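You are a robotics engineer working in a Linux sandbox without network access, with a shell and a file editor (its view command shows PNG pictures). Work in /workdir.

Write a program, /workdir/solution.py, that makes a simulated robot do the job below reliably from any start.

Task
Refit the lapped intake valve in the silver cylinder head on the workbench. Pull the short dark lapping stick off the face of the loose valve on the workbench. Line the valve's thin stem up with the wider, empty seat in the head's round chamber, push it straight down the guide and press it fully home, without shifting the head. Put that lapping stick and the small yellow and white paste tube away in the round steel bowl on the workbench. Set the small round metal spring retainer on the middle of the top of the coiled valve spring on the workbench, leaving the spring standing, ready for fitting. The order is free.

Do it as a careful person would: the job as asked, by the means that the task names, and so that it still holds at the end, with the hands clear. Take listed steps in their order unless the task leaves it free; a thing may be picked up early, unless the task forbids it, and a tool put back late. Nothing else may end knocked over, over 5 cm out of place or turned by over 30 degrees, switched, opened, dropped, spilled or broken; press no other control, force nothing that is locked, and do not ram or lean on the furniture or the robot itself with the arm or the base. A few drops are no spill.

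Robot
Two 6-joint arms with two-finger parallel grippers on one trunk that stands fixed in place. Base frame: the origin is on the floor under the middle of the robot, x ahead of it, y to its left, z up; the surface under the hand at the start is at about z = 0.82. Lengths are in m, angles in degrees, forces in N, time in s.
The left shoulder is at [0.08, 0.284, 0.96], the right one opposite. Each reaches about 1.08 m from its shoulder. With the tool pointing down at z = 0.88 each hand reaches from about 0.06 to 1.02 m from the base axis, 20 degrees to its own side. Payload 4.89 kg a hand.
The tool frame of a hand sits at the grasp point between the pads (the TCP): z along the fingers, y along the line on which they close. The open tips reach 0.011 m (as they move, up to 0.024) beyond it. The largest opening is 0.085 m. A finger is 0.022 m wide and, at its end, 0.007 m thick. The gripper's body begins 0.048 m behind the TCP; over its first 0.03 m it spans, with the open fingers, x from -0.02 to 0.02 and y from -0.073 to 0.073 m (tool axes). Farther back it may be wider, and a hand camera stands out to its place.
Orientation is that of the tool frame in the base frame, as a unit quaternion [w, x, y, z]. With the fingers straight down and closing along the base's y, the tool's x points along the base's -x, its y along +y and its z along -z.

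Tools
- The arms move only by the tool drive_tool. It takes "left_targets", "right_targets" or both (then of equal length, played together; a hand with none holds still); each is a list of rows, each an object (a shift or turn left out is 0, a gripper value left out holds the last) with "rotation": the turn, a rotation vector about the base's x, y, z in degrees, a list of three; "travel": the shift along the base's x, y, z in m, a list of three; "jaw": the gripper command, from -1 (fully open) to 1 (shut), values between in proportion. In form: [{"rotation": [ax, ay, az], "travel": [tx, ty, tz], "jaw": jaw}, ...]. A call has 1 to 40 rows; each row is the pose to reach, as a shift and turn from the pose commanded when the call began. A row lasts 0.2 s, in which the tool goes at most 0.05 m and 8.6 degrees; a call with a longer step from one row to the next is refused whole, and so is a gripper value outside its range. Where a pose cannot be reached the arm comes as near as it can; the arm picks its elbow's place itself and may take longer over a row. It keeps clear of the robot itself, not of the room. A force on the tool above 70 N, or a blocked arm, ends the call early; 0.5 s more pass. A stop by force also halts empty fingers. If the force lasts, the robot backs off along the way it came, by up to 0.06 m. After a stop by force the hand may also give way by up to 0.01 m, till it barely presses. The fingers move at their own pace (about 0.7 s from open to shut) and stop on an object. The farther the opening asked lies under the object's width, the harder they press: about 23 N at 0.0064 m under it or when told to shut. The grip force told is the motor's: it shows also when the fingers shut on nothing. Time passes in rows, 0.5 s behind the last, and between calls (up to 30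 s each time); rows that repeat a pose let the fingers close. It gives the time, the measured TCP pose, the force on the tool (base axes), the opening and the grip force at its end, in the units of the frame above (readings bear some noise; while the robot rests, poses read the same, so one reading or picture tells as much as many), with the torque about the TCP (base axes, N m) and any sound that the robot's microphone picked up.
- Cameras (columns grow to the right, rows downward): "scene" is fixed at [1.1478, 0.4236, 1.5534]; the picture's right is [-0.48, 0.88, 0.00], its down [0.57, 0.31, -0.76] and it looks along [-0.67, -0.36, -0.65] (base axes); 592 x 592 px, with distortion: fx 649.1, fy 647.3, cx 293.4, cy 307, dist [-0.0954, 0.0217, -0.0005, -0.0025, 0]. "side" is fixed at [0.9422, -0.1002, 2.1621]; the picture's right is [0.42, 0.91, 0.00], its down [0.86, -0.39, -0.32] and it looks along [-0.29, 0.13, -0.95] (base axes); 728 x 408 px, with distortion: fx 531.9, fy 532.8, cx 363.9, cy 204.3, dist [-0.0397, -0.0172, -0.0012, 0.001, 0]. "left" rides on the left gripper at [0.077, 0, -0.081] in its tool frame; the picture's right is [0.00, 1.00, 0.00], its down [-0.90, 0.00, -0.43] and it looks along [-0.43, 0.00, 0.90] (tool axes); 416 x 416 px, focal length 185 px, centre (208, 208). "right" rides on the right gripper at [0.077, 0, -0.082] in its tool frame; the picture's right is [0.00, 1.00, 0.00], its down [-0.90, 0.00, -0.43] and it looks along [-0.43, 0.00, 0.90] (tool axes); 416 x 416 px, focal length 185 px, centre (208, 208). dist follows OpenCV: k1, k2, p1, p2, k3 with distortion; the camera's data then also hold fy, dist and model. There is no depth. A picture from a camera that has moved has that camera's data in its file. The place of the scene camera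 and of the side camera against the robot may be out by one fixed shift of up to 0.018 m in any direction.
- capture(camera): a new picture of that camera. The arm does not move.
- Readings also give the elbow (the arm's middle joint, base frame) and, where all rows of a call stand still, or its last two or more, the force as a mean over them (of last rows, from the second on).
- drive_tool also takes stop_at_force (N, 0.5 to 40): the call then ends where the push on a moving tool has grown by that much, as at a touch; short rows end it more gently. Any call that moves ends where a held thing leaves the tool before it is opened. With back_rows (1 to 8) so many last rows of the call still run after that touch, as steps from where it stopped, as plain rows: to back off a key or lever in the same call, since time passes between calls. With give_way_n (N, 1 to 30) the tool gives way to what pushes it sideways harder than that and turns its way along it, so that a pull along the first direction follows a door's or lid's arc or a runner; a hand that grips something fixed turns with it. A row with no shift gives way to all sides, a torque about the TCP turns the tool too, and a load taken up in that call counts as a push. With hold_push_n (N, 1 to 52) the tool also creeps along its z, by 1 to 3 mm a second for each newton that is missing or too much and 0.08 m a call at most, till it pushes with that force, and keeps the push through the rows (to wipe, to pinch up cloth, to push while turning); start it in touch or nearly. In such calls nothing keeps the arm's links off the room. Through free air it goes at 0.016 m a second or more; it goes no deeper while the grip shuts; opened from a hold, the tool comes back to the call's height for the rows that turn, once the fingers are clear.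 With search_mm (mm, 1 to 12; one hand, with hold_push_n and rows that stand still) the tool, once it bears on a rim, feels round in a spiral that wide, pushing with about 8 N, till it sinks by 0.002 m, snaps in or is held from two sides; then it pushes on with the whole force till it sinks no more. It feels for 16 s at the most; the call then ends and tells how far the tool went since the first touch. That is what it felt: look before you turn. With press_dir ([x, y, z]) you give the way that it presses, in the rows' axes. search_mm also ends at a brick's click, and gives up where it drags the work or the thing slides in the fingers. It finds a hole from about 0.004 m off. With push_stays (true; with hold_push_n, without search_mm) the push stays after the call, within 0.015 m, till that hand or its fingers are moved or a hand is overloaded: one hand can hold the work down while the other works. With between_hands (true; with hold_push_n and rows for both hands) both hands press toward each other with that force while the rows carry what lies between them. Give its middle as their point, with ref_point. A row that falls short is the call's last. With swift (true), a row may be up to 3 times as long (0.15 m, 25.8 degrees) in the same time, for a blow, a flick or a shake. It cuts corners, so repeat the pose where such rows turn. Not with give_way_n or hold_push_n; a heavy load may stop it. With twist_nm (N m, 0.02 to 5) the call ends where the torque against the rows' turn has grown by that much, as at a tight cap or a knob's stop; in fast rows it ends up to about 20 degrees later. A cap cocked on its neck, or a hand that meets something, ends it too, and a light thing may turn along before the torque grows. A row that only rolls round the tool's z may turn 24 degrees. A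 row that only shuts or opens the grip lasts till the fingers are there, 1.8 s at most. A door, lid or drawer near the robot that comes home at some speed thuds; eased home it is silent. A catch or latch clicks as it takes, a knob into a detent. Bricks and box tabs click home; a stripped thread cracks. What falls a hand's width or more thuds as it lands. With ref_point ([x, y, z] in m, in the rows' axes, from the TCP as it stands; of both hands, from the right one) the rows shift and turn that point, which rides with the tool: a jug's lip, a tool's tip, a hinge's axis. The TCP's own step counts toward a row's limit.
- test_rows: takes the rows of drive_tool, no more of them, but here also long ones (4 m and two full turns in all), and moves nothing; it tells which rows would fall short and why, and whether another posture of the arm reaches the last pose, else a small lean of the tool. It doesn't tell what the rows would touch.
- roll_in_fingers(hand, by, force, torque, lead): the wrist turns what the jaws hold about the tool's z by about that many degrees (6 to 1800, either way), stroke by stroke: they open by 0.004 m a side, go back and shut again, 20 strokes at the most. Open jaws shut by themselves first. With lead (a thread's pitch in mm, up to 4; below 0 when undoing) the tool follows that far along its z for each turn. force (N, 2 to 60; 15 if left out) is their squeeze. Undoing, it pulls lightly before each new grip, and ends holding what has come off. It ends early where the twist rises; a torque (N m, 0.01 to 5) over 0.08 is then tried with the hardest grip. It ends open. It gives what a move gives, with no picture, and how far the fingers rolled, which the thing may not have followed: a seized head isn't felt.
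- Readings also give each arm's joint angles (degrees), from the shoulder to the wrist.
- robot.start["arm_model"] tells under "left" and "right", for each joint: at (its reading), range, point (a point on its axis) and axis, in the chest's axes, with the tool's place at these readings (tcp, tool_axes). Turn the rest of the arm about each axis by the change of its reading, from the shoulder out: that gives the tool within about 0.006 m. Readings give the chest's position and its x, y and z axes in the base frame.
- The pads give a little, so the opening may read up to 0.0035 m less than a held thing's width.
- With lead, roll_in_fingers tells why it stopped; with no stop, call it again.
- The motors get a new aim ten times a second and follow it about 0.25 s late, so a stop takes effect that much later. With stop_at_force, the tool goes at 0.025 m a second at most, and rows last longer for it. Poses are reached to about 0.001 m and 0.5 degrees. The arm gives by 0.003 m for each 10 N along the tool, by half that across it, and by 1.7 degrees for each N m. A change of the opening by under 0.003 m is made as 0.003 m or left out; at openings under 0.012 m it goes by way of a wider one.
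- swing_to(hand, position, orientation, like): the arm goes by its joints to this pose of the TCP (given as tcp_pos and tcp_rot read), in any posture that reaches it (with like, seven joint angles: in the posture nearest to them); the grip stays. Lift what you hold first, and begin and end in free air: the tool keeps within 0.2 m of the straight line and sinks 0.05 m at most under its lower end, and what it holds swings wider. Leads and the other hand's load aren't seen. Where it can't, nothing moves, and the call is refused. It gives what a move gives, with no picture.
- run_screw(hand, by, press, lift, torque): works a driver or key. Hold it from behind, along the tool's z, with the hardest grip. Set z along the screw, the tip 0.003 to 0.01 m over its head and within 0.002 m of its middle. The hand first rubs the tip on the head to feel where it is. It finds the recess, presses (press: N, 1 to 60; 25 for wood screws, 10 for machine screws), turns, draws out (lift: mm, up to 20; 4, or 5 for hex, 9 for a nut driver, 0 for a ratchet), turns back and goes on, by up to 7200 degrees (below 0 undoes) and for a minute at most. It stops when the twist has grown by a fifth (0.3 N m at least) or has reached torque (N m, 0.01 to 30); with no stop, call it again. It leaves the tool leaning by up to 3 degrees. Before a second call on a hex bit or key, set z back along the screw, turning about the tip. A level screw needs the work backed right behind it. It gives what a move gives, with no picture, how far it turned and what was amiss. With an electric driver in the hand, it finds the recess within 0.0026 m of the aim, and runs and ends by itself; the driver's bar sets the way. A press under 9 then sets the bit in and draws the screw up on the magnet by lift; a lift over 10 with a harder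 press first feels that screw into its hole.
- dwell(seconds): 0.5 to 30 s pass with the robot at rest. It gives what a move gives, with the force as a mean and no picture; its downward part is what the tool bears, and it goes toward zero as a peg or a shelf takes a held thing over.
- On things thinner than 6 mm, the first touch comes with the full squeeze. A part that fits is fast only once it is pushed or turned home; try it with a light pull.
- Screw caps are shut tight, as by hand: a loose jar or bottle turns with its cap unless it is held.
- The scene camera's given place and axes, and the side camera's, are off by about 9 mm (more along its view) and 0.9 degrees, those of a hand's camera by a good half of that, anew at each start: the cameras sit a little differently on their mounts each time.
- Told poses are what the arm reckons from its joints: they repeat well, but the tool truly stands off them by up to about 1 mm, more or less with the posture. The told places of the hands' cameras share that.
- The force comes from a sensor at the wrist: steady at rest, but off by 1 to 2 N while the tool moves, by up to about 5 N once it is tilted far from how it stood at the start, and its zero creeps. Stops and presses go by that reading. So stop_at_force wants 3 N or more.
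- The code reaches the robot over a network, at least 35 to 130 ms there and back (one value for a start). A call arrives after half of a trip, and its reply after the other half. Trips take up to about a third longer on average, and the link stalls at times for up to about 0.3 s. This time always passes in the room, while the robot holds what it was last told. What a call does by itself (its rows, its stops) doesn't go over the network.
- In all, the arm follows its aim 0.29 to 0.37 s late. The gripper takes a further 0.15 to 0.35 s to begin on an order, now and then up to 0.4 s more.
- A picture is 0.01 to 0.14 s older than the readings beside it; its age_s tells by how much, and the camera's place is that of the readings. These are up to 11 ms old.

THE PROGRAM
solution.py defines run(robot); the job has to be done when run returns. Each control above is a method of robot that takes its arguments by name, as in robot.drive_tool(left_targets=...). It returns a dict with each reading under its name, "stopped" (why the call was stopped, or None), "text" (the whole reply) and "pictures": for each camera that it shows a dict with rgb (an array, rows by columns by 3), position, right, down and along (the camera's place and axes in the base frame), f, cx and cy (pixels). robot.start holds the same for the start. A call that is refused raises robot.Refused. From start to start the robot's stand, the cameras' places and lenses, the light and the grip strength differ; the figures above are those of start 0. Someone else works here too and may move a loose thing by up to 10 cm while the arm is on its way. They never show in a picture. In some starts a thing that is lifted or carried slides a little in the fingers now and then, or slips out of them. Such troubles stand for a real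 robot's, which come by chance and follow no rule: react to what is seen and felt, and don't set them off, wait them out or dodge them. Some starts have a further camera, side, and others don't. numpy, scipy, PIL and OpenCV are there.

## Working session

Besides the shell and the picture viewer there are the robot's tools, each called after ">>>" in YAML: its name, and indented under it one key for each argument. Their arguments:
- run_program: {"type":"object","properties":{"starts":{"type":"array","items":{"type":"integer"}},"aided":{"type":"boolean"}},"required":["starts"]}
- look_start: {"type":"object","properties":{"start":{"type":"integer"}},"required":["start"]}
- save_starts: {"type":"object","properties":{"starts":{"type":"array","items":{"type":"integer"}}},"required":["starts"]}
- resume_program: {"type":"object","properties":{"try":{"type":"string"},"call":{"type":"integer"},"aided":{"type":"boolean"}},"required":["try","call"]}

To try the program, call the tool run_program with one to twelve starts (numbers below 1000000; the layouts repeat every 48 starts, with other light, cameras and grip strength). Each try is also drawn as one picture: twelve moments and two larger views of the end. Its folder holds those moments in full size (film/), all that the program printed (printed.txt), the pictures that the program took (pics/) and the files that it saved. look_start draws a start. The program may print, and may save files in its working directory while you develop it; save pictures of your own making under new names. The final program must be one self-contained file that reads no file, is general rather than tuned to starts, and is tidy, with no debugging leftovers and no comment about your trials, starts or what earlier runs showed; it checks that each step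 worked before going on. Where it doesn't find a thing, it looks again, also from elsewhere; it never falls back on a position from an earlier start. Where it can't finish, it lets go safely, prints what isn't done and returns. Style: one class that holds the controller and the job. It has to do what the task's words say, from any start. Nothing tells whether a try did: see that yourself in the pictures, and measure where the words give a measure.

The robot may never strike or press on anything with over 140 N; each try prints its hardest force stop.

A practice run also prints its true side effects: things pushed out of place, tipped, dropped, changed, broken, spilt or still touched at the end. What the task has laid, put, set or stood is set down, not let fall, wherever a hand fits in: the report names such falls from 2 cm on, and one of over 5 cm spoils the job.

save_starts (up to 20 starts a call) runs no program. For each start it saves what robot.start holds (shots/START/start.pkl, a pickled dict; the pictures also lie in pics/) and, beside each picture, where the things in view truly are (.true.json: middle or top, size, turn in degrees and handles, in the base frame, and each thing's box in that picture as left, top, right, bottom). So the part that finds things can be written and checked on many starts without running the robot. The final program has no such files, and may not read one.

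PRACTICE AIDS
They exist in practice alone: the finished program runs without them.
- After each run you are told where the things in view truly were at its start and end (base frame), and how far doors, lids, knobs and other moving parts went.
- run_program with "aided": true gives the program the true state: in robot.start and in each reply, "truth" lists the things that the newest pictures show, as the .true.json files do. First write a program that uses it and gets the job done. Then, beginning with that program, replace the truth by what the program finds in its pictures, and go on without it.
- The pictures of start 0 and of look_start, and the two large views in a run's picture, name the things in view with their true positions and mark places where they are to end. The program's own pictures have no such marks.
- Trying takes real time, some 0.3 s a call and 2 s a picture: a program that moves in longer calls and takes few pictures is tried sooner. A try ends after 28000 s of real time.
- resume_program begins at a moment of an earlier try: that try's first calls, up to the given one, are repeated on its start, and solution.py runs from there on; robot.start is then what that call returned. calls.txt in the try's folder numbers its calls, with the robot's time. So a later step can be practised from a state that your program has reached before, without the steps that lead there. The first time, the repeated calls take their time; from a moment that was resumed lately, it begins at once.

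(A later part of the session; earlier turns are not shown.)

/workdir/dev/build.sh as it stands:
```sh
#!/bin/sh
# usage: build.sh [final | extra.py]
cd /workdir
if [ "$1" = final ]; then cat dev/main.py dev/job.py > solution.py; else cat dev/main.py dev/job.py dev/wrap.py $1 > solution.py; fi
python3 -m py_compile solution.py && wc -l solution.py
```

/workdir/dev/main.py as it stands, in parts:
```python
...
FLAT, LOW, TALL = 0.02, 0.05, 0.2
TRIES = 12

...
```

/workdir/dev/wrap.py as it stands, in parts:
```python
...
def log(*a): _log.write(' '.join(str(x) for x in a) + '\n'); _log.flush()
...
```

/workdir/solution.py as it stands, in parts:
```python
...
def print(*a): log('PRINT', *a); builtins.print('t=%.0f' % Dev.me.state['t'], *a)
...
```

```bash
cd /workdir; sed -n "330,395p" runs/024_start26/log.txt | cut -c1-190
```

```text
find tube right
   #229 t=478 R [ 656.5 -298.2 1017.4] yaw -93 lean 45 e [ 0.  -0.4  0.6] F [-1.7, -0.8, 0.6] w 0.0  travel<look_down
   #230 t=482 R [ 722.6 -256.9 1016.4] yaw 0 lean 0 e [-0.1  0.3 -0.4] F [0.6, -1.0, -0.1] w 0.0  travel<look_down
   #231 t=486 R [ 722.7 -257.   929.9] yaw -0 lean 0 e [-0.   0.2 -0.1] F [0.6, -1.1, -0.1] w 0.0  travel<look_down
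      pic 043 right
      spot tube 43 0.74 [ 651.7 -197.4  830. ] yaw 178 | 0.47 [ 692.8 -321.4  830. ] yaw 74
   #234 t=490 R [ 692.3 -275.1  929.7] yaw 0 lean 0 e [ 0.3 -0.1 -0.3] F [1.0, -1.2, -0.1] w 0.0  travel<look_down
      pic 044 right
      spot tube 44 0.77 [ 651.1 -197.6  830. ] yaw 177 | 0.45 [ 622.1 -137.3  830. ] yaw 26
   found tube [ 651.1 -197.6  830. ] yaw 177
fetch_out right tube
   #237 t=494 R [ 713.5 -202.   896.9] yaw -3 lean 45 e [-0.4 -0.8  0.6] F [1.1, -2.3, -1.4] w 50.0  travel<fetch_out
   #238 t=496 R [ 713.2 -201.   886.2] yaw -3 lean 46 e [-0.7  0.2 -0.9] F [0.8, -2.7, -1.1] w 50.0  travel<fetch_out
      TEXT ['stopped in row 12 (right hand): the force on the tool changed by as much as was asked; the commanded pose now ']
   #239 t=499 R [ 692.6 -199.8  865.8] yaw -3 lean 45 e [21.1 -1.  21.1] F [1.5, -2.3, -1.0] w 50.0 TOUCH fetch_out<g
   #240 t=500 R [ 713.3 -201.   886.4] yaw -3 lean 45 e [-0.6  0.2 -0.7] F [0.7, -2.4, -1.3] w 50.0  fetch_out<g
PRINT Trouble: the right hand cannot get at the tube.
clear_hands
PRINT Trouble: a place is out of the right hand's reach.
   #241 t=502 R [ 713.5 -201.1  960.8] yaw -3 lean 0 e [ 0.2 -0.1  0.4] F [0.7, -1.3, 0.0] w 50.0  travel<park
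   #242 t=506 R [ 400.4 -499.5 1149.3] yaw 0 lean 0 e [ 0.4  0.5 -0.7] F [0.7, -1.4, -0.4] w 50.0  travel<park
put_away tube
pick_up tube right
fallen_on_head tube
   -> False
find tube right
   #243 t=509 R [ 747.2 -260.1 1070.8] yaw -0 lean 0 e [ 0.2 -0.1  0.4] F [0.6, -1.6, 0.0] w 50.0  travel<look_down
   #245 t=516 R [ 747.  -260.2  930. ] yaw -0 lean 0 e [-0.  -0.2  0. ] F [1.2, -1.4, 0.0] w 50.0  travel<look_down
      pic 045 right
      spot tube 45 0.71 [ 651.8 -197.3  830. ] yaw 178 | 0.44 [ 631.4 -129.7  830. ] yaw 26
   found tube [ 651.8 -197.3  830. ] yaw 178
fetch_out right tube
   #248 t=520 R [ 746.9 -260.2  952.7] yaw 0 lean 0 e [-0.1  0.1  0.6] F [0.5, -1.5, -0.4] w 50.0  travel<fetch_out
   #249 t=523 R [ 654.6 -232.2  951.8] yaw -93 lean 30 e [ 0.   0.2 -0.3] F [-1.2, -0.8, 1.1] w 0.0  travel<fetch_out
   #250 t=526 R [ 654.8 -232.2  916.4] yaw -93 lean 30 e [0.2 0.2 0. ] F [-0.8, -0.8, 0.6] w 0.0  travel<fetch_out
      TEXT ['stopped in row 22 (right hand): the force on the tool changed by as much as was asked; the commanded pose now ']
   #251 t=531 R [ 655.7 -201.5  861.6] yaw -93 lean 30 e [-0.6 -9.1 14.5] F [-0.9, -1.0, 1.1] w 0.0 TOUCH fetch_out<g
   #252 t=532 R [ 655.6 -201.6  861.5] yaw -93 lean 30 e [-0.1 -0.1  1.4] F [-1.6, -0.9, 3.4] w 0.0  rise<fetch_out
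   #253 t=536 R [ 623.9 -252.   860.3] yaw -92 lean 30 e [ 0.5  0.2 -1.2] F [-0.7, -0.8, 0.6] w 0.0  fetch_out<g
   #254 t=537 R [ 622.8 -272.3  894.8] yaw -93 lean 30 e [-0.4 -0.3 -0.1] F [-0.7, -0.9, 0.1] w 0.0  back_off<fetch_out
fallen_on_head tube
   -> False
find tube right
   #255 t=538 R [ 622.9 -272.2  951.3] yaw -93 lean 30 e [0.1 0.1 0. ] F [-1.4, -0.8, 0.3] w 0.0  travel<look_down
   #256 t=541 R [ 693.3 -248.   951. ] yaw -0 lean 0 e [-0.1 -0.2 -0.3] F [0.1, -1.3, -0.3] w 0.0  travel<look_down
   #257 t=543 R [ 693.6 -247.3  930.3] yaw 0 lean 0 e [0.2 0.5 0.3] F [0.2, -1.6, 0.1] w 0.0  travel<look_down
      pic 046 right
      spot tube 46 0.72 [ 651.3 -197.5  830. ] yaw 178 | 0.35 [ 669.6 -196.2  830. ] yaw 0
   #260 t=546 R [ 697.  -275.4  929.7] yaw 0 lean 0 e [-0.  -0.4 -0.3] F [0.3, -1.1, -0.8] w 0.0  travel<look_down
      pic 047 right
      spot tube 47 0.75 [ 651.3 -197.7  830. ] yaw 177 | 0.39 [ 622.6 -136.6  830. ] yaw 26
   found tube [ 651.3 -197.7  830. ] yaw 177
fetch_out right tube
   #263 t=551 R [ 716.  -201.1  901.4] yaw -3 lean 45 e [ 0.1  0.1 -0.2] F [1.4, -3.0, -1.2] w 45.1  travel<fetch_out
      TEXT ['stopped in row 17 (right hand): the force on the tool changed by as much as was asked; the commanded pose now ']
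   #264 t=555 R [ 685.8 -199.5  872.2] yaw -3 lean 45 e [26.4 -1.4 27.1] F [1.0, -2.8, -1.6] w 45.1 TOUCH fetch_out<g
   #265 t=557 R [ 715.7 -201.3  901.2] yaw -3 lean 45 e [-0.2 -0.1 -0.4] F [0.8, -1.6, -1.7] w 45.1  fetch_out<g
PRINT Trouble: the right hand cannot get at the tube.
clear_hands
PRINT Trouble: a place is out of the right hand's reach.
   #266 t=559 R [ 716.4 -201.4  961.4] yaw -3 lean 0 e [ 0.7 -0.1  0.2] F [0.3, -0.6, -0.4] w 45.1  travel<park
   #267 t=562 R [ 399.8 -499.1 1149.4] yaw -0 lean 0 e [-0.2  0.9 -0.6] F [1.0, -0.9, -0.2] w 45.1  travel<park
put_away tube
pick_up tube right
fallen_on_head tube
   -> False
```

```bash
cd /workdir; sed -i 's/^TRIES = 12$/TRIES = 20/' dev/main.py; dev/build.sh final; awk 'length>120' solution.py | wc -l; python3 -m pyflakes solution.py 2>&1 | head; python3 - <<'E'
import re,ast,collections
s=open('solution.py').read(); t=ast.parse(s)
names=[n.name for n in ast.walk(t) if isinstance(n,(ast.FunctionDef,ast.ClassDef))]
for n in t.body:
    if isinstance(n,ast.Assign):
        names+=[x.id for tt in n.targets for x in ast.walk(tt) if isinstance(x,ast.Name)]
print([n for n in names if len(re.findall(r'\b'+n+r'\b',s))<2])
E
cp dev/main.py dev/main_v6.py; cp dev/job.py dev/job_v6.py; cp solution.py dev/final_v2.py
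```

```text
1317 solution.py
0
python3.13: No module named pyflakes
['__init__']
```

>>> run_program:
  starts: [4803,9615,24024,4807,14422,33630,19211,28835,38440,43246]

```text
start 4803: the program ran to its end; ended at 532 s after 253 calls; force stops 0; side effects: none; picture: runs/025_start4803/film.png
truly, at the start (base frame, m): intake valve middle [0.585, 0.1, 0.835], turned -136.0 degrees; intake valve guide top [0.624, -0.058, 0.834], turned 15.0 degrees; lapping stick middle [0.648, 0.076, 0.829], turned -136.0 degrees; steel wash bowl middle [0.83, 0.06, 0.85], turned -90.0 degrees; valve paste tube middle [0.529, -0.22, 0.829], turned 10.0 degrees; spring retainer middle [0.43, 0.24, 0.823], turned -90.0 degrees; valve spring middle [0.55, 0.28, 0.838], turned -90.0 degrees; exhaust valve middle [0.63, -0.083, 0.867], turned 15.0 degrees; cylinder head middle [0.615, -0.069, 0.865], turned 15.0 degrees; tube cap middle [0.499, -0.22, 0.83], turned 10.0 degrees; wire brush middle [0.658, -0.309, 0.828], turned -110.0 degrees; steel valve tray middle [0.75, 0.26, 0.842], turned -84.0 degrees; cotton rag middle [0.578, 0.476, 0.821], its own corners [[0.47, 0.582, 0.822], [0.471, 0.367, 0.822], [0.689, 0.368, 0.821], [0.685, 0.588, 0.822]], 98% lying open; oil can middle [0.87, -0.35, 0.913], turned 70.0 degrees; torch middle [0.88, 0.47, 0.842], turned -75.0 degrees
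truly, at the end (base frame, m): intake valve middle [0.624, -0.058, 0.867], turned -2.0 degrees; lapping stick middle [0.843, 0.041, 0.832], turned 123.0 degrees; steel wash bowl middle [0.831, 0.058, 0.85], turned -90.0 degrees; valve paste tube middle [0.827, 0.071, 0.833], turned 44.0 degrees; spring retainer middle [0.55, 0.28, 0.859], turned -90.0 degrees; valve spring middle [0.55, 0.28, 0.838], turned -90.0 degrees; bottle cap middle [0.35, -0.7, 1.019], turned -90.0 degrees; labelled petrol bottle middle [0.35, -0.7, 0.921], turned -90.0 degrees; paint brush middle [0.55, -0.58, 0.827], turned -70.0 degrees; cotton rag middle [0.578, 0.476, 0.821], its own corners [[0.47, 0.582, 0.822], [0.471, 0.367, 0.822], [0.689, 0.368, 0.821], [0.685, 0.588, 0.822]], 98% lying open; wire brush middle [0.658, -0.309, 0.828], turned -110.0 degrees
truly, parts that move: left workbench drawer slides from 0 (shut) to 320 (open) mm: 0 at the start, 0 to 0 on the way, 0 at the end; right workbench drawer slides from 0 (shut) to 320 (open) mm: 0 at the start, 0 to 0 on the way, 0 at the end
All is done.

start 9615: the program ran to its end; ended at 513 s after 249 calls; force stops 0; side effects: none; picture: runs/025_start9615/film.png
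truly, at the start (base frame, m): intake valve middle [0.585, 0.1, 0.835], turned -136.0 degrees; lapping stick middle [0.648, 0.076, 0.829], turned -136.0 degrees; steel wash bowl middle [0.83, 0.06, 0.85], turned -90.0 degrees; valve paste tube middle [0.529, -0.22, 0.829], turned 10.0 degrees; spring retainer middle [0.43, 0.24, 0.823], turned -90.0 degrees; valve spring middle [0.55, 0.28, 0.838], turned -90.0 degrees; exhaust valve middle [0.63, -0.083, 0.867], turned 15.0 degrees; cylinder head middle [0.615, -0.069, 0.865], turned 15.0 degrees; tube cap middle [0.499, -0.22, 0.83], turned 10.0 degrees; wire brush middle [0.658, -0.309, 0.828], turned -110.0 degrees; cotton rag middle [0.578, 0.476, 0.821], its own corners [[0.47, 0.582, 0.822], [0.471, 0.367, 0.822], [0.689, 0.368, 0.821], [0.685, 0.588, 0.822]], 98% lying open; steel valve tray middle [0.75, 0.26, 0.842], turned -84.0 degrees
truly, at the end (base frame, m): intake valve middle [0.624, -0.058, 0.867], turned -11.0 degrees; lapping stick middle [0.843, 0.04, 0.832], turned 125.0 degrees; steel wash bowl middle [0.83, 0.058, 0.85], turned -90.0 degrees; valve paste tube middle [0.828, 0.07, 0.833], turned 43.0 degrees; spring retainer middle [0.595, 0.232, 0.859], turned -90.0 degrees; valve spring middle [0.595, 0.232, 0.838], turned -103.0 degrees; bottle cap middle [0.35, -0.7, 1.019], turned -90.0 degrees; labelled petrol bottle middle [0.35, -0.7, 0.921], turned -90.0 degrees; paint brush middle [0.55, -0.58, 0.827], turned -70.0 degrees; cotton rag middle [0.578, 0.476, 0.821], its own corners [[0.47, 0.582, 0.822], [0.471, 0.367, 0.822], [0.689, 0.368, 0.821], [0.685, 0.588, 0.822]], 98% lying open; wire brush middle [0.658, -0.309, 0.828], turned -110.0 degrees
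truly, parts that move: right workbench drawer slides from 0 (shut) to 320 (open) mm: 0 at the start, 0 to 0 on the way, 0 at the end; left workbench drawer slides from 0 (shut) to 320 (open) mm: 0 at the start, 0 to 0 on the way, 0 at the end
All is done.

start 24024: the program ran to its end; ended at 499 s after 235 calls; force stops 0; side effects: none; picture: runs/025_start24024/film.png
truly, at the start (base frame, m): intake valve middle [0.585, 0.1, 0.835], turned -136.0 degrees; intake valve guide top [0.624, -0.058, 0.834], turned 15.0 degrees; lapping stick middle [0.648, 0.076, 0.829], turned -136.0 degrees; steel wash bowl middle [0.83, 0.06, 0.85], turned -90.0 degrees; valve paste tube middle [0.529, -0.22, 0.829], turned 10.0 degrees; spring retainer middle [0.43, 0.24, 0.823], turned -90.0 degrees; valve spring middle [0.55, 0.28, 0.838], turned -90.0 degrees; exhaust valve middle [0.63, -0.083, 0.867], turned 15.0 degrees; cylinder head middle [0.615, -0.069, 0.865], turned 15.0 degrees; steel valve tray middle [0.75, 0.26, 0.842], turned -84.0 degrees; tube cap middle [0.499, -0.22, 0.83], turned 10.0 degrees; cotton rag middle [0.578, 0.476, 0.821], its own corners [[0.47, 0.583, 0.822], [0.471, 0.367, 0.822], [0.689, 0.368, 0.821], [0.685, 0.588, 0.822]], 98% lying open; wire brush middle [0.658, -0.309, 0.828], turned -110.0 degrees
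truly, at the end (base frame, m): intake valve middle [0.624, -0.058, 0.867], turned -11.0 degrees; intake valve guide top [0.624, -0.058, 0.834], turned 15.0 degrees; lapping stick middle [0.844, 0.041, 0.831], turned 123.0 degrees; steel wash bowl middle [0.831, 0.058, 0.85], turned -90.0 degrees; valve paste tube middle [0.825, 0.071, 0.833], turned 43.0 degrees; spring retainer middle [0.549, 0.28, 0.859], turned -90.0 degrees; valve spring middle [0.55, 0.28, 0.838], turned -90.0 degrees; bottle cap middle [0.35, -0.7, 1.019], turned -90.0 degrees; labelled petrol bottle middle [0.35, -0.7, 0.921], turned -90.0 degrees; paint brush middle [0.55, -0.58, 0.827], turned -70.0 degrees; cotton rag middle [0.578, 0.476, 0.821], its own corners [[0.47, 0.583, 0.822], [0.471, 0.367, 0.822], [0.689, 0.368, 0.821], [0.685, 0.588, 0.822]], 98% lying open; wire brush middle [0.658, -0.309, 0.828], turned -110.0 degrees
truly, parts that move: right workbench drawer slides from 0 (shut) to 320 (open) mm: 0 at the start, 0 to 0 on the way, 0 at the end; left workbench drawer slides from 0 (shut) to 320 (open) mm: 0 at the start, 0 to 0 on the way, 0 at the end
All is done.

start 4807: the program ran to its end; ended at 949 s after 451 calls; force stops 0; side effects: none; picture: runs/025_start4807/film.png
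truly, at the start (base frame, m): intake valve middle [0.585, 0.0, 0.835], turned -136.0 degrees; intake valve guide top [0.624, -0.158, 0.834], turned 15.0 degrees; lapping stick middle [0.648, -0.024, 0.829], turned -136.0 degrees; steel wash bowl middle [0.83, -0.04, 0.85], turned -90.0 degrees; valve paste tube middle [0.529, -0.32, 0.829], turned 10.0 degrees; spring retainer middle [0.43, 0.14, 0.823], turned -90.0 degrees; valve spring middle [0.55, 0.18, 0.838], turned -90.0 degrees; exhaust valve middle [0.63, -0.183, 0.867], turned 15.0 degrees; cylinder head middle [0.615, -0.169, 0.865], turned 15.0 degrees; steel valve tray middle [0.75, 0.16, 0.842], turned -84.0 degrees; cotton rag middle [0.578, 0.376, 0.821], its own corners [[0.47, 0.482, 0.822], [0.471, 0.267, 0.822], [0.689, 0.268, 0.821], [0.685, 0.488, 0.822]], 98% lying open; tube cap middle [0.499, -0.32, 0.83], turned 10.0 degrees; wire brush middle [0.658, -0.409, 0.828], turned -110.0 degrees; torch middle [0.88, 0.37, 0.842], turned -75.0 degrees; oil can middle [0.87, -0.45, 0.913], turned 70.0 degrees
truly, at the end (base frame, m): intake valve middle [0.624, -0.158, 0.867], turned -33.0 degrees; lapping stick middle [0.839, -0.061, 0.832], turned -63.0 degrees; steel wash bowl middle [0.83, -0.041, 0.85], turned -90.0 degrees; valve paste tube middle [0.827, -0.029, 0.833], turned 40.0 degrees; spring retainer middle [0.55, 0.18, 0.859], turned -90.0 degrees; valve spring middle [0.55, 0.18, 0.838], turned -90.0 degrees; bottle cap middle [0.35, -0.8, 1.019], turned -90.0 degrees; labelled petrol bottle middle [0.35, -0.8, 0.921], turned -90.0 degrees; cotton rag middle [0.578, 0.376, 0.821], its own corners [[0.47, 0.482, 0.822], [0.471, 0.267, 0.822], [0.689, 0.268, 0.821], [0.685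, 0.488, 0.822]], 98% lying open; paint brush middle [0.55, -0.68, 0.827], turned -70.0 degrees; wire brush middle [0.658, -0.409, 0.828], turned -110.0 degrees
truly, parts that move: right workbench drawer slides from 0 (shut) to 320 (open) mm: 0 at the start, 0 to 0 on the way, 0 at the end; left workbench drawer slides from 0 (shut) to 320 (open) mm: 0 at the start, 0 to 0 on the way, 0 at the end
Trouble: the valve slipped out of the right hand.
Trouble: the valve cannot be got clear of other things.
Trouble: the valve slipped out of the right hand.
Trouble: the valve slipped out of the left hand.
Trouble: the valve slipped out of the right hand.
All is done.

start 14422: the program ran to its end; ended at 1712 s after 1022 calls; force stops 0; side effects: none; picture: runs/025_start14422/film.png
truly, at the start (base frame, m): intake valve middle [0.585, 0.0, 0.835], turned -136.0 degrees; intake valve guide top [0.624, -0.158, 0.834], turned 15.0 degrees; lapping stick middle [0.648, -0.024, 0.829], turned -136.0 degrees; steel wash bowl middle [0.83, -0.04, 0.85], turned -90.0 degrees; valve paste tube middle [0.529, -0.32, 0.829], turned 10.0 degrees; spring retainer middle [0.43, 0.14, 0.823], turned -90.0 degrees; valve spring middle [0.55, 0.18, 0.838], turned -90.0 degrees; exhaust valve middle [0.63, -0.183, 0.867], turned 15.0 degrees; cylinder head middle [0.615, -0.169, 0.865], turned 15.0 degrees; tube cap middle [0.499, -0.32, 0.83], turned 10.0 degrees; wire brush middle [0.658, -0.409, 0.828], turned -110.0 degrees; steel valve tray middle [0.75, 0.16, 0.842], turned -84.0 degrees; cotton rag middle [0.578, 0.376, 0.821], its own corners [[0.47, 0.482, 0.822], [0.471, 0.267, 0.822], [0.689, 0.268, 0.821], [0.685, 0.488, 0.822]], 98% lying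 open
truly, at the end (base frame, m): intake valve middle [0.368, -0.3, 0.827], turned 92.0 degrees; intake valve guide top [0.624, -0.158, 0.834], turned 15.0 degrees; lapping stick middle [0.838, -0.058, 0.831], turned -63.0 degrees; steel wash bowl middle [0.831, -0.042, 0.85], turned -90.0 degrees; valve paste tube middle [0.827, -0.029, 0.833], turned 41.0 degrees; spring retainer middle [0.519, 0.117, 0.859], turned -90.0 degrees; valve spring middle [0.52, 0.117, 0.838], turned -91.0 degrees; labelled petrol bottle middle [0.35, -0.8, 0.921], turned -90.0 degrees; cotton rag middle [0.578, 0.376, 0.821], its own corners [[0.47, 0.482, 0.822], [0.471, 0.267, 0.822], [0.689, 0.268, 0.821], [0.685, 0.488, 0.822]], 98% lying open; paint brush middle [0.55, -0.68, 0.827], turned -70.0 degrees; wire brush middle [0.658, -0.409, 0.828], turned -110.0 degrees
truly, parts that move: left workbench drawer slides from 0 (shut) to 320 (open) mm: 0 at the start, 0 to 0 on the way, 0 at the end
Trouble: the stem does not go down the guide.
Trouble: the valve slipped out of the right hand.
Trouble: the valve slipped out of the left hand.
Trouble: the valve slipped out of the right hand.
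Trouble: the valve slipped out of the right hand.
Trouble: the left hand cannot get a good hold of the valve.
Trouble: the valve slipped out of the right hand.
Trouble: the left hand cannot get a good hold of the valve.
Trouble: the valve slipped out of the right hand.
Trouble: the left hand cannot get a good hold of the valve.
Trouble: the left hand cannot get a good hold of the valve.
Trouble: the left hand cannot get a good hold of the valve.
Trouble: the valve slipped out of the right hand.
Trouble: the valve slipped out of the right hand.
Trouble: the left hand cannot get a good hold of the valve.
Trouble: the left hand cannot get a good hold of the valve.
Trouble: the left hand cannot get a good hold of the valve.
Trouble: the left hand cannot get a good hold of the valve.
Trouble: the left hand cannot get a good hold of the valve.
Trouble: the left hand cannot get a good hold of the valve.
Not done: the valve is not home in the head.

start 33630: the program ran to its end; ended at 483 s after 232 calls; force stops 0; side effects: none; picture: runs/025_start33630/film.png
truly, at the start (base frame, m): intake valve middle [0.585, 0.0, 0.835], turned -136.0 degrees; intake valve guide top [0.624, -0.158, 0.834], turned 15.0 degrees; lapping stick middle [0.648, -0.024, 0.829], turned -136.0 degrees; steel wash bowl middle [0.83, -0.04, 0.85], turned -90.0 degrees; valve paste tube middle [0.529, -0.32, 0.829], turned 10.0 degrees; spring retainer middle [0.43, 0.14, 0.823], turned -90.0 degrees; valve spring middle [0.55, 0.18, 0.838], turned -90.0 degrees; exhaust valve middle [0.63, -0.183, 0.867], turned 15.0 degrees; wire brush middle [0.658, -0.409, 0.828], turned -110.0 degrees; tube cap middle [0.499, -0.32, 0.83], turned 10.0 degrees; cylinder head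 middle [0.615, -0.169, 0.865], turned 15.0 degrees; cotton rag middle [0.578, 0.376, 0.821], its own corners [[0.47, 0.482, 0.822], [0.471, 0.267, 0.822], [0.689, 0.268, 0.821], [0.685, 0.488, 0.822]], 98% lying open; steel valve tray middle [0.75, 0.16, 0.842], turned -84.0 degrees; oil can middle [0.87, -0.45, 0.913], turned 70.0 degrees; paint brush middle [0.55, -0.68, 0.827], turned -70.0 degrees
truly, at the end (base frame, m): intake valve middle [0.624, -0.158, 0.867], turned -4.0 degrees; lapping stick middle [0.838, -0.058, 0.831], turned -63.0 degrees; steel wash bowl middle [0.831, -0.042, 0.85], turned -90.0 degrees; valve paste tube middle [0.826, -0.029, 0.833], turned 41.0 degrees; spring retainer middle [0.55, 0.18, 0.859], turned -90.0 degrees; valve spring middle [0.55, 0.18, 0.838], turned -90.0 degrees; labelled petrol bottle middle [0.35, -0.8, 0.921], turned -90.0 degrees; cotton rag middle [0.578, 0.376, 0.821], its own corners [[0.47, 0.482, 0.822], [0.471, 0.267, 0.822], [0.689, 0.268, 0.821], [0.685, 0.488, 0.822]], 98% lying open; paint brush middle [0.55, -0.68, 0.827], turned -70.0 degrees; wire brush middle [0.658, -0.409, 0.828], turned -110.0 degrees
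truly, parts that move: right workbench drawer slides from 0 (shut) to 320 (open) mm: 0 at the start, 0 to 0 on the way, 0 at the end; left workbench drawer slides from 0 (shut) to 320 (open) mm: 0 at the start, 0 to 0 on the way, 0 at the end
All is done.

start 19211: the program ran to its end; ended at 519 s after 233 calls; force stops 0; side effects: none; picture: runs/025_start19211/film.png
truly, at the start (base frame, m): intake valve middle [0.585, 0.05, 0.835], turned -136.0 degrees; intake valve guide top [0.624, -0.108, 0.834], turned 15.0 degrees; lapping stick middle [0.648, 0.026, 0.829], turned -136.0 degrees; steel wash bowl middle [0.83, 0.01, 0.85], turned -90.0 degrees; valve paste tube middle [0.529, -0.27, 0.829], turned 10.0 degrees; spring retainer middle [0.43, 0.19, 0.823], turned -90.0 degrees; valve spring middle [0.55, 0.23, 0.838], turned -90.0 degrees; exhaust valve middle [0.63, -0.133, 0.867], turned 15.0 degrees; cylinder head middle [0.615, -0.119, 0.865], turned 15.0 degrees; cotton rag middle [0.578, 0.426, 0.821], its own corners [[0.47, 0.533, 0.822], [0.471, 0.317, 0.822], [0.689, 0.318, 0.821], [0.685, 0.538, 0.822]], 98% lying open; steel valve tray middle [0.75, 0.21, 0.842], turned -84.0 degrees; tube cap middle [0.499, -0.27, 0.83], turned 10.0 degrees; wire brush middle [0.658, -0.359, 0.828], turned -110.0 degrees; torch middle [0.88, 0.42, 0.842], turned -75.0 degrees
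truly, at the end (base frame, m): intake valve middle [0.624, -0.108, 0.867], turned -10.0 degrees; lapping stick middle [0.841, -0.01, 0.832], turned 120.0 degrees; steel wash bowl middle [0.83, 0.009, 0.85], turned -90.0 degrees; valve paste tube middle [0.826, 0.02, 0.833], turned 40.0 degrees; spring retainer middle [0.55, 0.23, 0.859], turned -90.0 degrees; valve spring middle [0.55, 0.23, 0.838], turned -90.0 degrees; bottle cap middle [0.35, -0.75, 1.019], turned -90.0 degrees; labelled petrol bottle middle [0.35, -0.75, 0.921], turned -90.0 degrees; cotton rag middle [0.578, 0.426, 0.821], its own corners [[0.47, 0.533, 0.822], [0.471, 0.317, 0.822], [0.689, 0.318, 0.821], [0.685, 0.538, 0.822]], 98% lying open; paint brush middle [0.55, -0.63, 0.827], turned -70.0 degrees; wire brush middle [0.658, -0.359, 0.828], turned -110.0 degrees
truly, parts that move: left workbench drawer slides from 0 (shut) to 320 (open) mm: 0 at the start, 0 to 0 on the way, 0 at the end; right workbench drawer slides from 0 (shut) to 320 (open) mm: 0 at the start, 0 to 0 on the way, 0 at the end
All is done.

start 28835: the program ran to its end; ended at 700 s after 341 calls; force stops 0; side effects: none; picture: runs/025_start28835/film.png
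truly, at the start (base frame, m): intake valve middle [0.585, 0.05, 0.835], turned -136.0 degrees; intake valve guide top [0.624, -0.108, 0.834], turned 15.0 degrees; lapping stick middle [0.648, 0.026, 0.829], turned -136.0 degrees; steel wash bowl middle [0.83, 0.01, 0.85], turned -90.0 degrees; valve paste tube middle [0.529, -0.27, 0.829], turned 10.0 degrees; spring retainer middle [0.43, 0.19, 0.823], turned -90.0 degrees; valve spring middle [0.55, 0.23, 0.838], turned -90.0 degrees; exhaust valve middle [0.63, -0.133, 0.867], turned 15.0 degrees; cylinder head middle [0.615, -0.119, 0.865], turned 15.0 degrees; tube cap middle [0.499, -0.27, 0.83], turned 10.0 degrees; wire brush middle [0.658, -0.359, 0.828], turned -110.0 degrees; cotton rag middle [0.578, 0.426, 0.821], its own corners [[0.47, 0.532, 0.822], [0.471, 0.317, 0.822], [0.689, 0.318, 0.821], [0.685, 0.538, 0.822]], 98% lying open; steel valve tray middle [0.75, 0.21, 0.842], turned -84.0 degrees
truly, at the end (base frame, m): intake valve middle [0.624, -0.108, 0.867], turned 11.0 degrees; intake valve guide top [0.624, -0.108, 0.834], turned 15.0 degrees; lapping stick middle [0.842, -0.008, 0.832], turned 120.0 degrees; steel wash bowl middle [0.831, 0.009, 0.85], turned -90.0 degrees; valve paste tube middle [0.828, 0.021, 0.833], turned 42.0 degrees; spring retainer middle [0.551, 0.23, 0.859], turned -90.0 degrees; valve spring middle [0.55, 0.23, 0.838], turned -90.0 degrees; bottle cap middle [0.35, -0.75, 1.019], turned -90.0 degrees; labelled petrol bottle middle [0.35, -0.75, 0.921], turned -90.0 degrees; cotton rag middle [0.578, 0.426, 0.821], its own corners [[0.47, 0.532, 0.822], [0.471, 0.317, 0.822], [0.689, 0.318, 0.821], [0.685, 0.538, 0.822]], 98% lying open; paint brush middle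 [0.55, -0.63, 0.827], turned -70.0 degrees; wire brush middle [0.659, -0.359, 0.828], turned -112.0 degrees
truly, parts that move: right workbench drawer slides from 0 (shut) to 320 (open) mm: 0 at the start, 0 to 0 on the way, 0 at the end; left workbench drawer slides from 0 (shut) to 320 (open) mm: 0 at the start, 0 to 0 on the way, 0 at the end
Trouble: the tube slipped out of the right hand.
Trouble: the valve slipped out of the left hand.
Trouble: the valve slipped out of the right hand.
All is done.

start 38440: the program ran to its end; ended at 691 s after 335 calls; force stops 0; side effects: none; picture: runs/025_start38440/film.png
truly, at the start (base frame, m): intake valve middle [0.585, 0.05, 0.835], turned -136.0 degrees; intake valve guide top [0.624, -0.108, 0.834], turned 15.0 degrees; lapping stick middle [0.648, 0.026, 0.829], turned -136.0 degrees; steel wash bowl middle [0.83, 0.01, 0.85], turned -90.0 degrees; valve paste tube middle [0.529, -0.27, 0.829], turned 10.0 degrees; spring retainer middle [0.43, 0.19, 0.823], turned -90.0 degrees; valve spring middle [0.55, 0.23, 0.838], turned -90.0 degrees; exhaust valve middle [0.63, -0.133, 0.867], turned 15.0 degrees; cylinder head middle [0.615, -0.119, 0.865], turned 15.0 degrees; cotton rag middle [0.578, 0.426, 0.821], its own corners [[0.47, 0.532, 0.822], [0.471, 0.317, 0.822], [0.689, 0.318, 0.821], [0.685, 0.538, 0.822]], 98% lying open; tube cap middle [0.499, -0.27, 0.83], turned 10.0 degrees; steel valve tray middle [0.75, 0.21, 0.842], turned -84.0 degrees; wire brush middle [0.658, -0.359, 0.828], turned -110.0 degrees
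truly, at the end (base frame, m): intake valve middle [0.624, -0.108, 0.867], turned -13.0 degrees; intake valve guide top [0.624, -0.108, 0.834], turned 15.0 degrees; lapping stick middle [0.841, -0.009, 0.831], turned 119.0 degrees; steel wash bowl middle [0.83, 0.009, 0.85], turned -90.0 degrees; valve paste tube middle [0.829, 0.023, 0.833], turned -59.0 degrees; spring retainer middle [0.551, 0.23, 0.859], turned -90.0 degrees; valve spring middle [0.55, 0.23, 0.838], turned -90.0 degrees; bottle cap middle [0.35, -0.75, 1.019], turned -90.0 degrees; labelled petrol bottle middle [0.35, -0.75, 0.921], turned -90.0 degrees; cotton rag middle [0.578, 0.426, 0.821], its own corners [[0.47, 0.532, 0.822], [0.471, 0.317, 0.822], [0.689, 0.318, 0.821], [0.685, 0.538, 0.822]], 98% lying open; paint brush middle [0.55, -0.63, 0.827], turned -70.0 degrees; wire brush middle [0.658, -0.359, 0.828], turned -110.0 degrees
truly, parts that move: right workbench drawer slides from 0 (shut) to 320 (open) mm: 0 at the start, 0 to 0 on the way, 0 at the end; left workbench drawer slides from 0 (shut) to 320 (open) mm: 0 at the start, 0 to 0 on the way, 0 at the end
Trouble: the valve slipped out of the right hand.
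Trouble: the valve slipped out of the right hand.
All is done.

start 43246: the program ran to its end; ended at 739 s after 353 calls; force stops 0; side effects: none; picture: runs/025_start43246/film.png
truly, at the start (base frame, m): intake valve middle [0.585, 0.05, 0.835], turned -136.0 degrees; lapping stick middle [0.648, 0.026, 0.829], turned -136.0 degrees; steel wash bowl middle [0.83, 0.01, 0.85], turned -90.0 degrees; valve paste tube middle [0.529, -0.27, 0.829], turned 10.0 degrees; spring retainer middle [0.43, 0.19, 0.823], turned -90.0 degrees; valve spring middle [0.55, 0.23, 0.838], turned -90.0 degrees; exhaust valve middle [0.63, -0.133, 0.867], turned 15.0 degrees; cylinder head middle [0.615, -0.119, 0.865], turned 15.0 degrees; tube cap middle [0.499, -0.27, 0.83], turned 10.0 degrees; wire brush middle [0.658, -0.359, 0.828], turned -110.0 degrees; steel valve tray middle [0.75, 0.21, 0.842], turned -84.0 degrees; cotton rag middle [0.578, 0.426, 0.821], its own corners [[0.47, 0.532, 0.822], [0.471, 0.317, 0.822], [0.689, 0.318, 0.821], [0.685, 0.538, 0.822]], 98% lying open
truly, at the end (base frame, m): intake valve middle [0.624, -0.108, 0.867], turned -124.0 degrees; lapping stick middle [0.839, -0.007, 0.831], turned 120.0 degrees; steel wash bowl middle [0.83, 0.008, 0.85], turned -90.0 degrees; valve paste tube middle [0.827, 0.02, 0.833], turned 43.0 degrees; spring retainer middle [0.477, 0.24, 0.859], turned -90.0 degrees; valve spring middle [0.476, 0.239, 0.838], turned -90.0 degrees; bottle cap middle [0.35, -0.75, 1.019], turned -90.0 degrees; labelled petrol bottle middle [0.35, -0.75, 0.921], turned -90.0 degrees; cotton rag middle [0.578, 0.426, 0.821], its own corners [[0.47, 0.532, 0.822], [0.471, 0.317, 0.822],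 [0.689, 0.318, 0.821], [0.685, 0.538, 0.822]], 98% lying open; paint brush middle [0.55, -0.63, 0.827], turned -70.0 degrees; wire brush middle [0.658, -0.359, 0.828], turned -110.0 degrees
truly, parts that move: left workbench drawer slides from 0 (shut) to 320 (open) mm: 0 at the start, 0 to 0 on the way, 0 at the end
Trouble: the valve slipped out of the left hand.
Trouble: the valve slipped out of the left hand.
Trouble: the retainer slipped out of the left hand.
All is done.
```

View /workdir/runs/025_start14422/film.png

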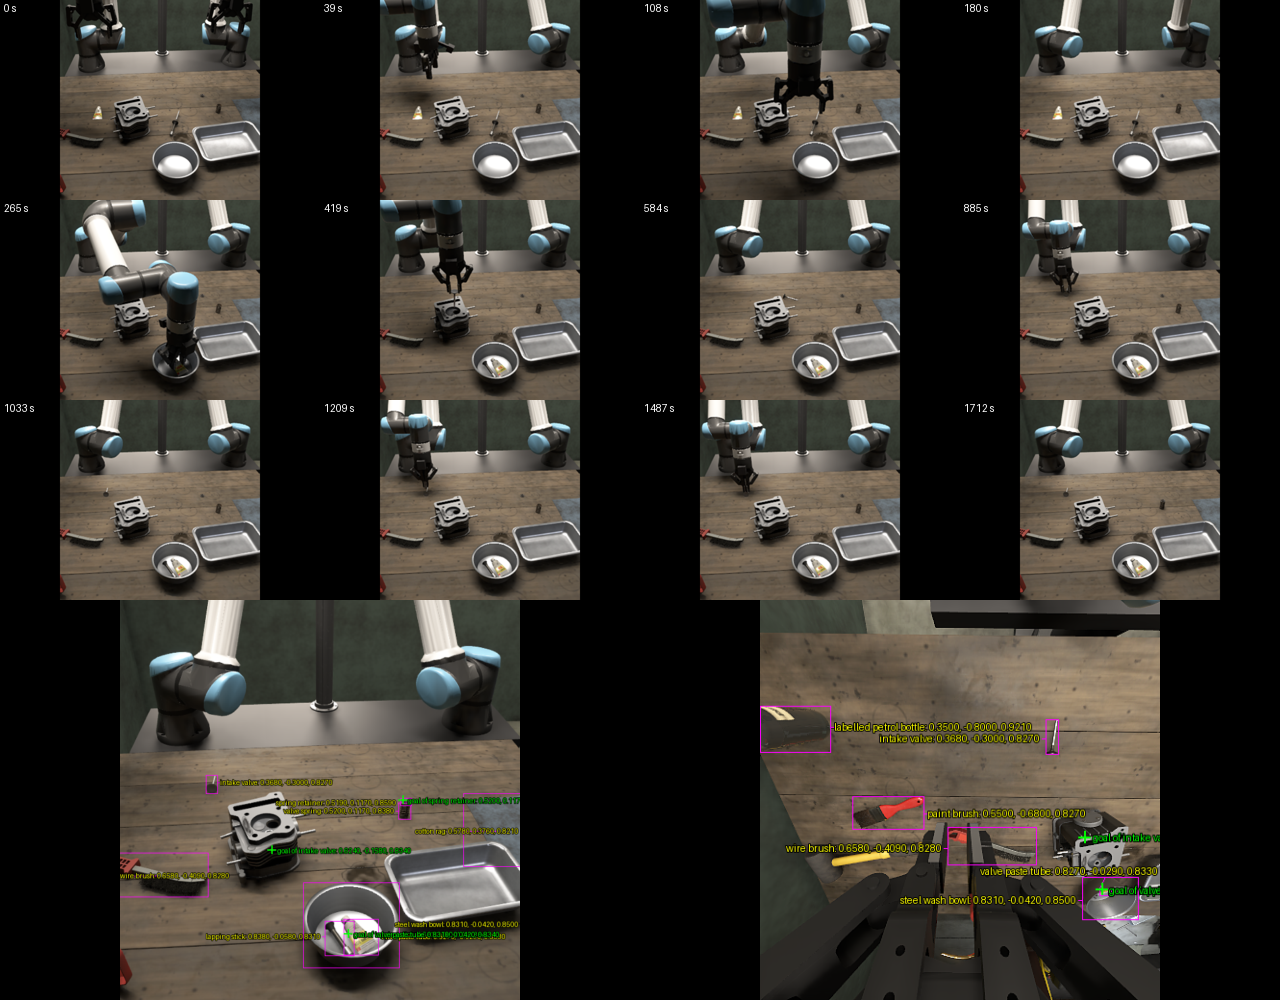

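```bash
cd /workdir; ls runs/025_start14422 runs/025_start14422/pics | head -30; ls runs/025_start14422/pics | wc -l; sed -n 170,260p runs/025_start14422/calls.txt | cut -c1-200
```

```text
runs/025_start14422:
calls.txt
film
film.png
pics
printed.txt
solution.py

runs/025_start14422/pics:
000_left.json
000_left.png
000_right.json
000_right.png
000_scene.json
000_scene.png
000_side.json
000_side.png
003_left.json
003_left.png
007_left.json
007_left.png
011_left.json
011_left.png
014_left.json
014_left.png
020_right.json
020_right.png
024_right.json
024_right.png
027_right.json
346
170 389.8 s drive_tool
171 394.7 s drive_tool
172 395.8 s dwell
173 395.9 s capture
174 401.2 s drive_tool
175 403.7 s drive_tool
176 404.8 s dwell
177 404.9 s capture
178 406.4 s drive_tool
179 408.2 s drive_tool
180 412.1 s drive_tool
181 414.8 s drive_tool
182 419.1 s drive_tool
183 420.2 s dwell
184 420.3 s capture
185 422.3 s drive_tool
186 424.1 s drive_tool
187 425.0 s drive_tool
188 425.9 s drive_tool
189 427.8 s drive_tool
190 428.7 s drive_tool
191 429.6 s drive_tool
192 431.5 s drive_tool
193 432.5 s drive_tool
194 433.4 s drive_tool
195 435.2 s drive_tool
196 436.1 s drive_tool
197 437.0 s drive_tool
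198 438.9 s drive_tool
199 439.8 s drive_tool
200 440.8 s drive_tool
201 442.5 s drive_tool
202 443.4 s drive_tool
203 444.3 s drive_tool
204 445.9 s drive_tool
205 446.8 s drive_tool
206 447.7 s drive_tool
207 449.5 s drive_tool
208 450.4 s drive_tool
209 451.3 s drive_tool
210 453.2 s drive_tool
211 454.1 s drive_tool
212 455.0 s drive_tool
213 456.8 s drive_tool
214 457.7 s drive_tool
215 458.6 s drive_tool
216 460.2 s drive_tool
217 461.1 s drive_tool
218 462.0 s drive_tool
219 463.5 s drive_tool
220 464.4 s drive_tool
221 465.3 s drive_tool
222 467.3 s drive_tool
223 468.2 s drive_tool
224 469.1 s drive_tool
225 470.9 s drive_tool
226 471.8 s drive_tool
227 472.7 s drive_tool
228 474.2 s drive_tool
229 475.1 s drive_tool
230 476.0 s drive_tool
231 477.9 s drive_tool
232 478.8 s drive_tool
233 479.9 s drive_tool
234 481.7 s drive_tool
235 482.6 s drive_tool
236 483.5 s drive_tool
237 485.4 s drive_tool
238 486.3 s drive_tool
239 487.2 s drive_tool
240 488.9 s drive_tool
241 489.8 s drive_tool
242 490.7 s drive_tool
243 492.6 s drive_tool
244 493.5 s drive_tool
245 495.2 s drive_tool
246 500.6 s drive_tool
247 505.8 s drive_tool
248 507.1 s drive_tool
249 511.8 s drive_tool
250 515.9 s drive_tool
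251 517.6 s drive_tool
252 518.5 s drive_tool
253 519.6 s dwell
254 519.7 s capture
255 521.6 s drive_tool
256 522.8 s drive_tool
257 524.3 s drive_tool
258 528.6 s drive_tool
259 529.7 s drive_tool
260 534.9 s drive_tool
```

```bash
cd /workdir; ls runs/025_start14422/pics | grep png | awk -F_ '$1>=150 && $1<=420' | tr '\n' ' '; cat dev/mont.py; cat runs/025_start14422/pics/184_right.json
```

```text
151_left.png 162_right.png 171_right.png 179_right.png 186_left.png 190_right.png 194_right.png 201_left.png 206_left.png 210_left.png 218_right.png 292_left.png 302_right.png 308_left.png 311_left.png 315_left.png 327_right.png 332_left.png 337_left.png 342_left.png 349_left.png 353_right.png 356_right.png 363_left.png 367_left.png 370_left.png 378_right.png 384_left.png 387_left.png 391_right.png 394_right.png 405_right.png 408_right.png 417_right.png import sys,pickle,cv2,numpy as np
# usage: mont.py dir scale cols names...
d=sys.argv[1]; sc=float(sys.argv[2]); cols=int(sys.argv[3]); ims=[]
for n in sys.argv[4:]:
    crop=None
    if ':' in n: n,c=n.split(':'); crop=[int(v) for v in c.split(',')]
    im=pickle.load(open(f'{d}/{n}.pkl','rb'))['rgb'][...,::-1].copy()
    if crop: im=im[crop[1]:crop[3],crop[0]:crop[2]]
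    im=cv2.resize(im,None,fx=sc,fy=sc,interpolation=cv2.INTER_CUBIC)
    cv2.putText(im,n,(5,15),0,0.5,(0,255,255),1); ims.append(im)
H=max(i.shape[0] for i in ims); W=max(i.shape[1] for i in ims)
ims=[cv2.copyMakeBorder(i,0,H-i.shape[0],0,W-i.shape[1],0) for i in ims]
while len(ims)%cols: ims.append(ims[0]*0)
cv2.imwrite('pics/a.png',np.vstack([np.hstack(ims[i:i+cols]) for i in range(0,len(ims),cols)]))cat: runs/025_start14422/pics/184_right.json: No such file or directory
```

```bash
cd /workdir; cat > dev/mont2.py <<'E'
import sys,glob,cv2,numpy as np
# usage: mont2.py dir scale cols names[:crop]...
d=sys.argv[1]; sc=float(sys.argv[2]); cols=int(sys.argv[3]); ims=[]
for n in sys.argv[4:]:
    crop=None
    if ':' in n: n,c=n.split(':'); crop=[int(v) for v in c.split(',')]
    im=cv2.imread(glob.glob(f'{d}/pics/{n}_*.png')[0])
    if crop: im=im[crop[1]:crop[3],crop[0]:crop[2]]
    im=cv2.resize(im,None,fx=sc,fy=sc,interpolation=cv2.INTER_CUBIC)
    cv2.putText(im,n,(5,15),0,0.5,(0,255,255),1); ims.append(im)
H=max(i.shape[0] for i in ims); W=max(i.shape[1] for i in ims)
ims=[cv2.copyMakeBorder(i,0,H-i.shape[0],0,W-i.shape[1],0) for i in ims]
while len(ims)%cols: ims.append(ims[0]*0)
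cv2.imwrite('pics/a.png',np.vstack([np.hstack(ims[i:i+cols]) for i in range(0,len(ims),cols)]))
E
c=108,120,308,320; python3 dev/mont2.py runs/025_start14422 1.8 4 186:$c 190:$c 194:$c 201:$c 206:$c 210:$c 218:$c 292:$c; cat runs/025_start14422/pics/218_right.json
```

```text
{"position": [0.5468, -0.16, 1.0908], "right": [-0.0031, 1.0, 0.008], "down": [0.9011, -0.0007, 0.4336], "along": [0.4336, 0.0085, -0.901], "f": 185.1, "cx": 208.0, "cy": 208.0, "age_s": 0.041}
```

View /workdir/pics/a.png

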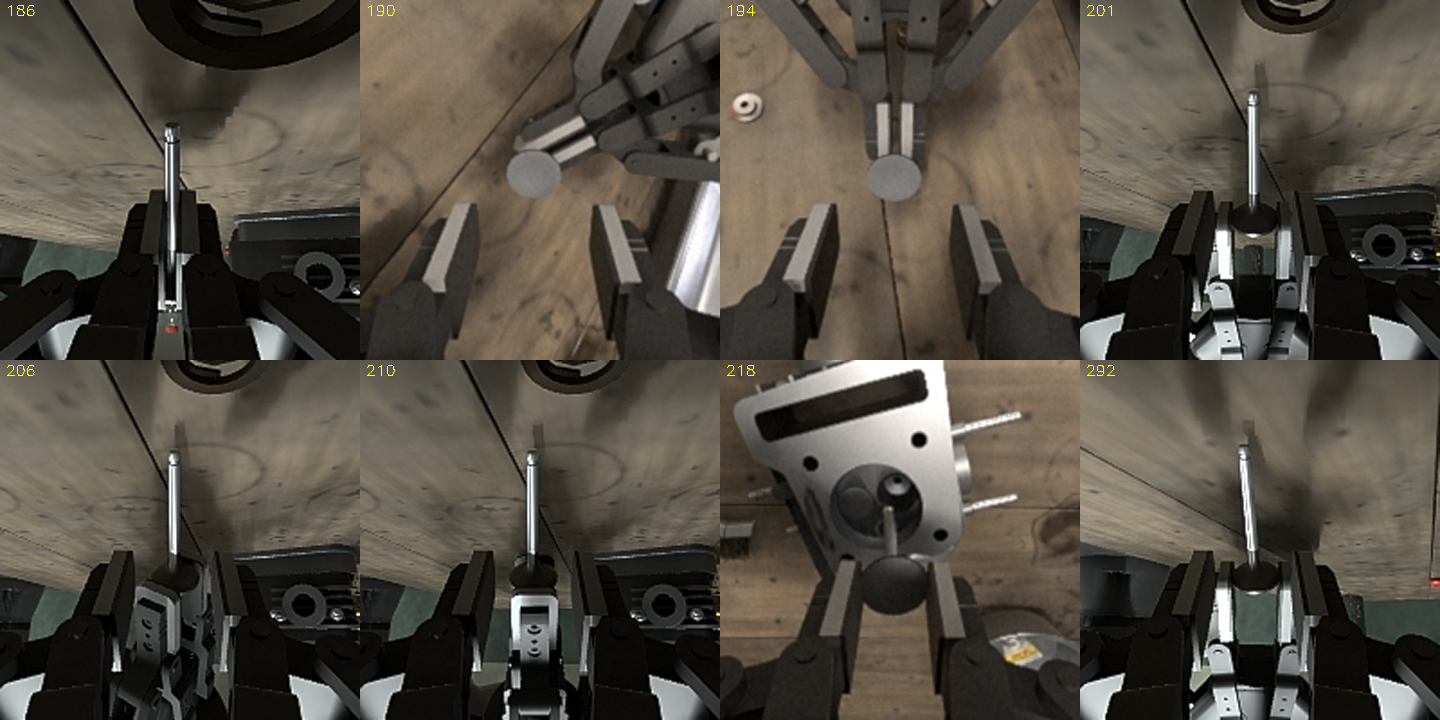

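```bash
cd /workdir; python3 - <<'E'
import glob,re,collections
res=[]
for f in sorted(glob.glob('runs/*/log.txt')):
    L=open(f).read().split('\n')
    for i,l in enumerate(L):
        if l.startswith('insert'):
            n=0; pic=None; end=''
            for m in L[i+1:]:
                if 'pic ' in m and pic is None: pic=m.split()[1]
                if 'feel_for_guide' in m and 'TOUCH' in m: n+=1
                if m.startswith(('PRINT','press_home','seated','INJECT')): end=m[:40]; break
            res.append((f.split('/')[1],pic,n,end))
print(len(res), collections.Counter(r[2] for r in res))
for r in res:
    if r[2]>2: print(r)
E
cat dev/sim.py
```

```text
41 Counter({0: 36, 20: 3, 1: 2})
('013_start14', '039', 20, 'PRINT Trouble: the stem does not go down')
('017_start42', '046', 20, 'PRINT Trouble: the stem does not go down')
('017_start42', '058', 20, 'PRINT Trouble: the stem does not go down')
# offline stand-in: the program's planning with a state taken from a saved picture
import pickle, numpy as np
exec(open('/workdir/dev/main.py').read()); exec(open('/workdir/dev/job.py').read())
np.set_printoptions(precision=1, suppress=True, linewidth=200)
def load(run, pic):
    S = pickle.load(open(f'/workdir/runs/{run}/state.pk', 'rb')); p = pickle.load(open(f'/workdir/runs/{run}/{pic}.pkl', 'rb'))
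    class R: start = dict(p['state'], arm_model=S['arms'], **{'chest position': S['chest']})
    s = ValveRefit(R); s.state = dict(p['state'])
    for k in ('wood', 'mounts', 'clutter'): setattr(s, k, S[k])
    s.places, s.loads, s.grips = p['places'], p['loads'], p['grips']
    return s, p
def put(s, hand, pose, via=None):
    j = s.state[hand + '_joint angles']
    for q in s.route(hand, pose): j = s.joints_for(hand, q, j, 0.5)
    s.state[hand + '_joint angles'] = j; s.state[hand + '_tcp_pos'] = at(pose); s.state[hand + '_tcp_rot'] = np.roll(Rotation.from_matrix(pose[:3, :3]).as_quat(), 1)
    return j
```

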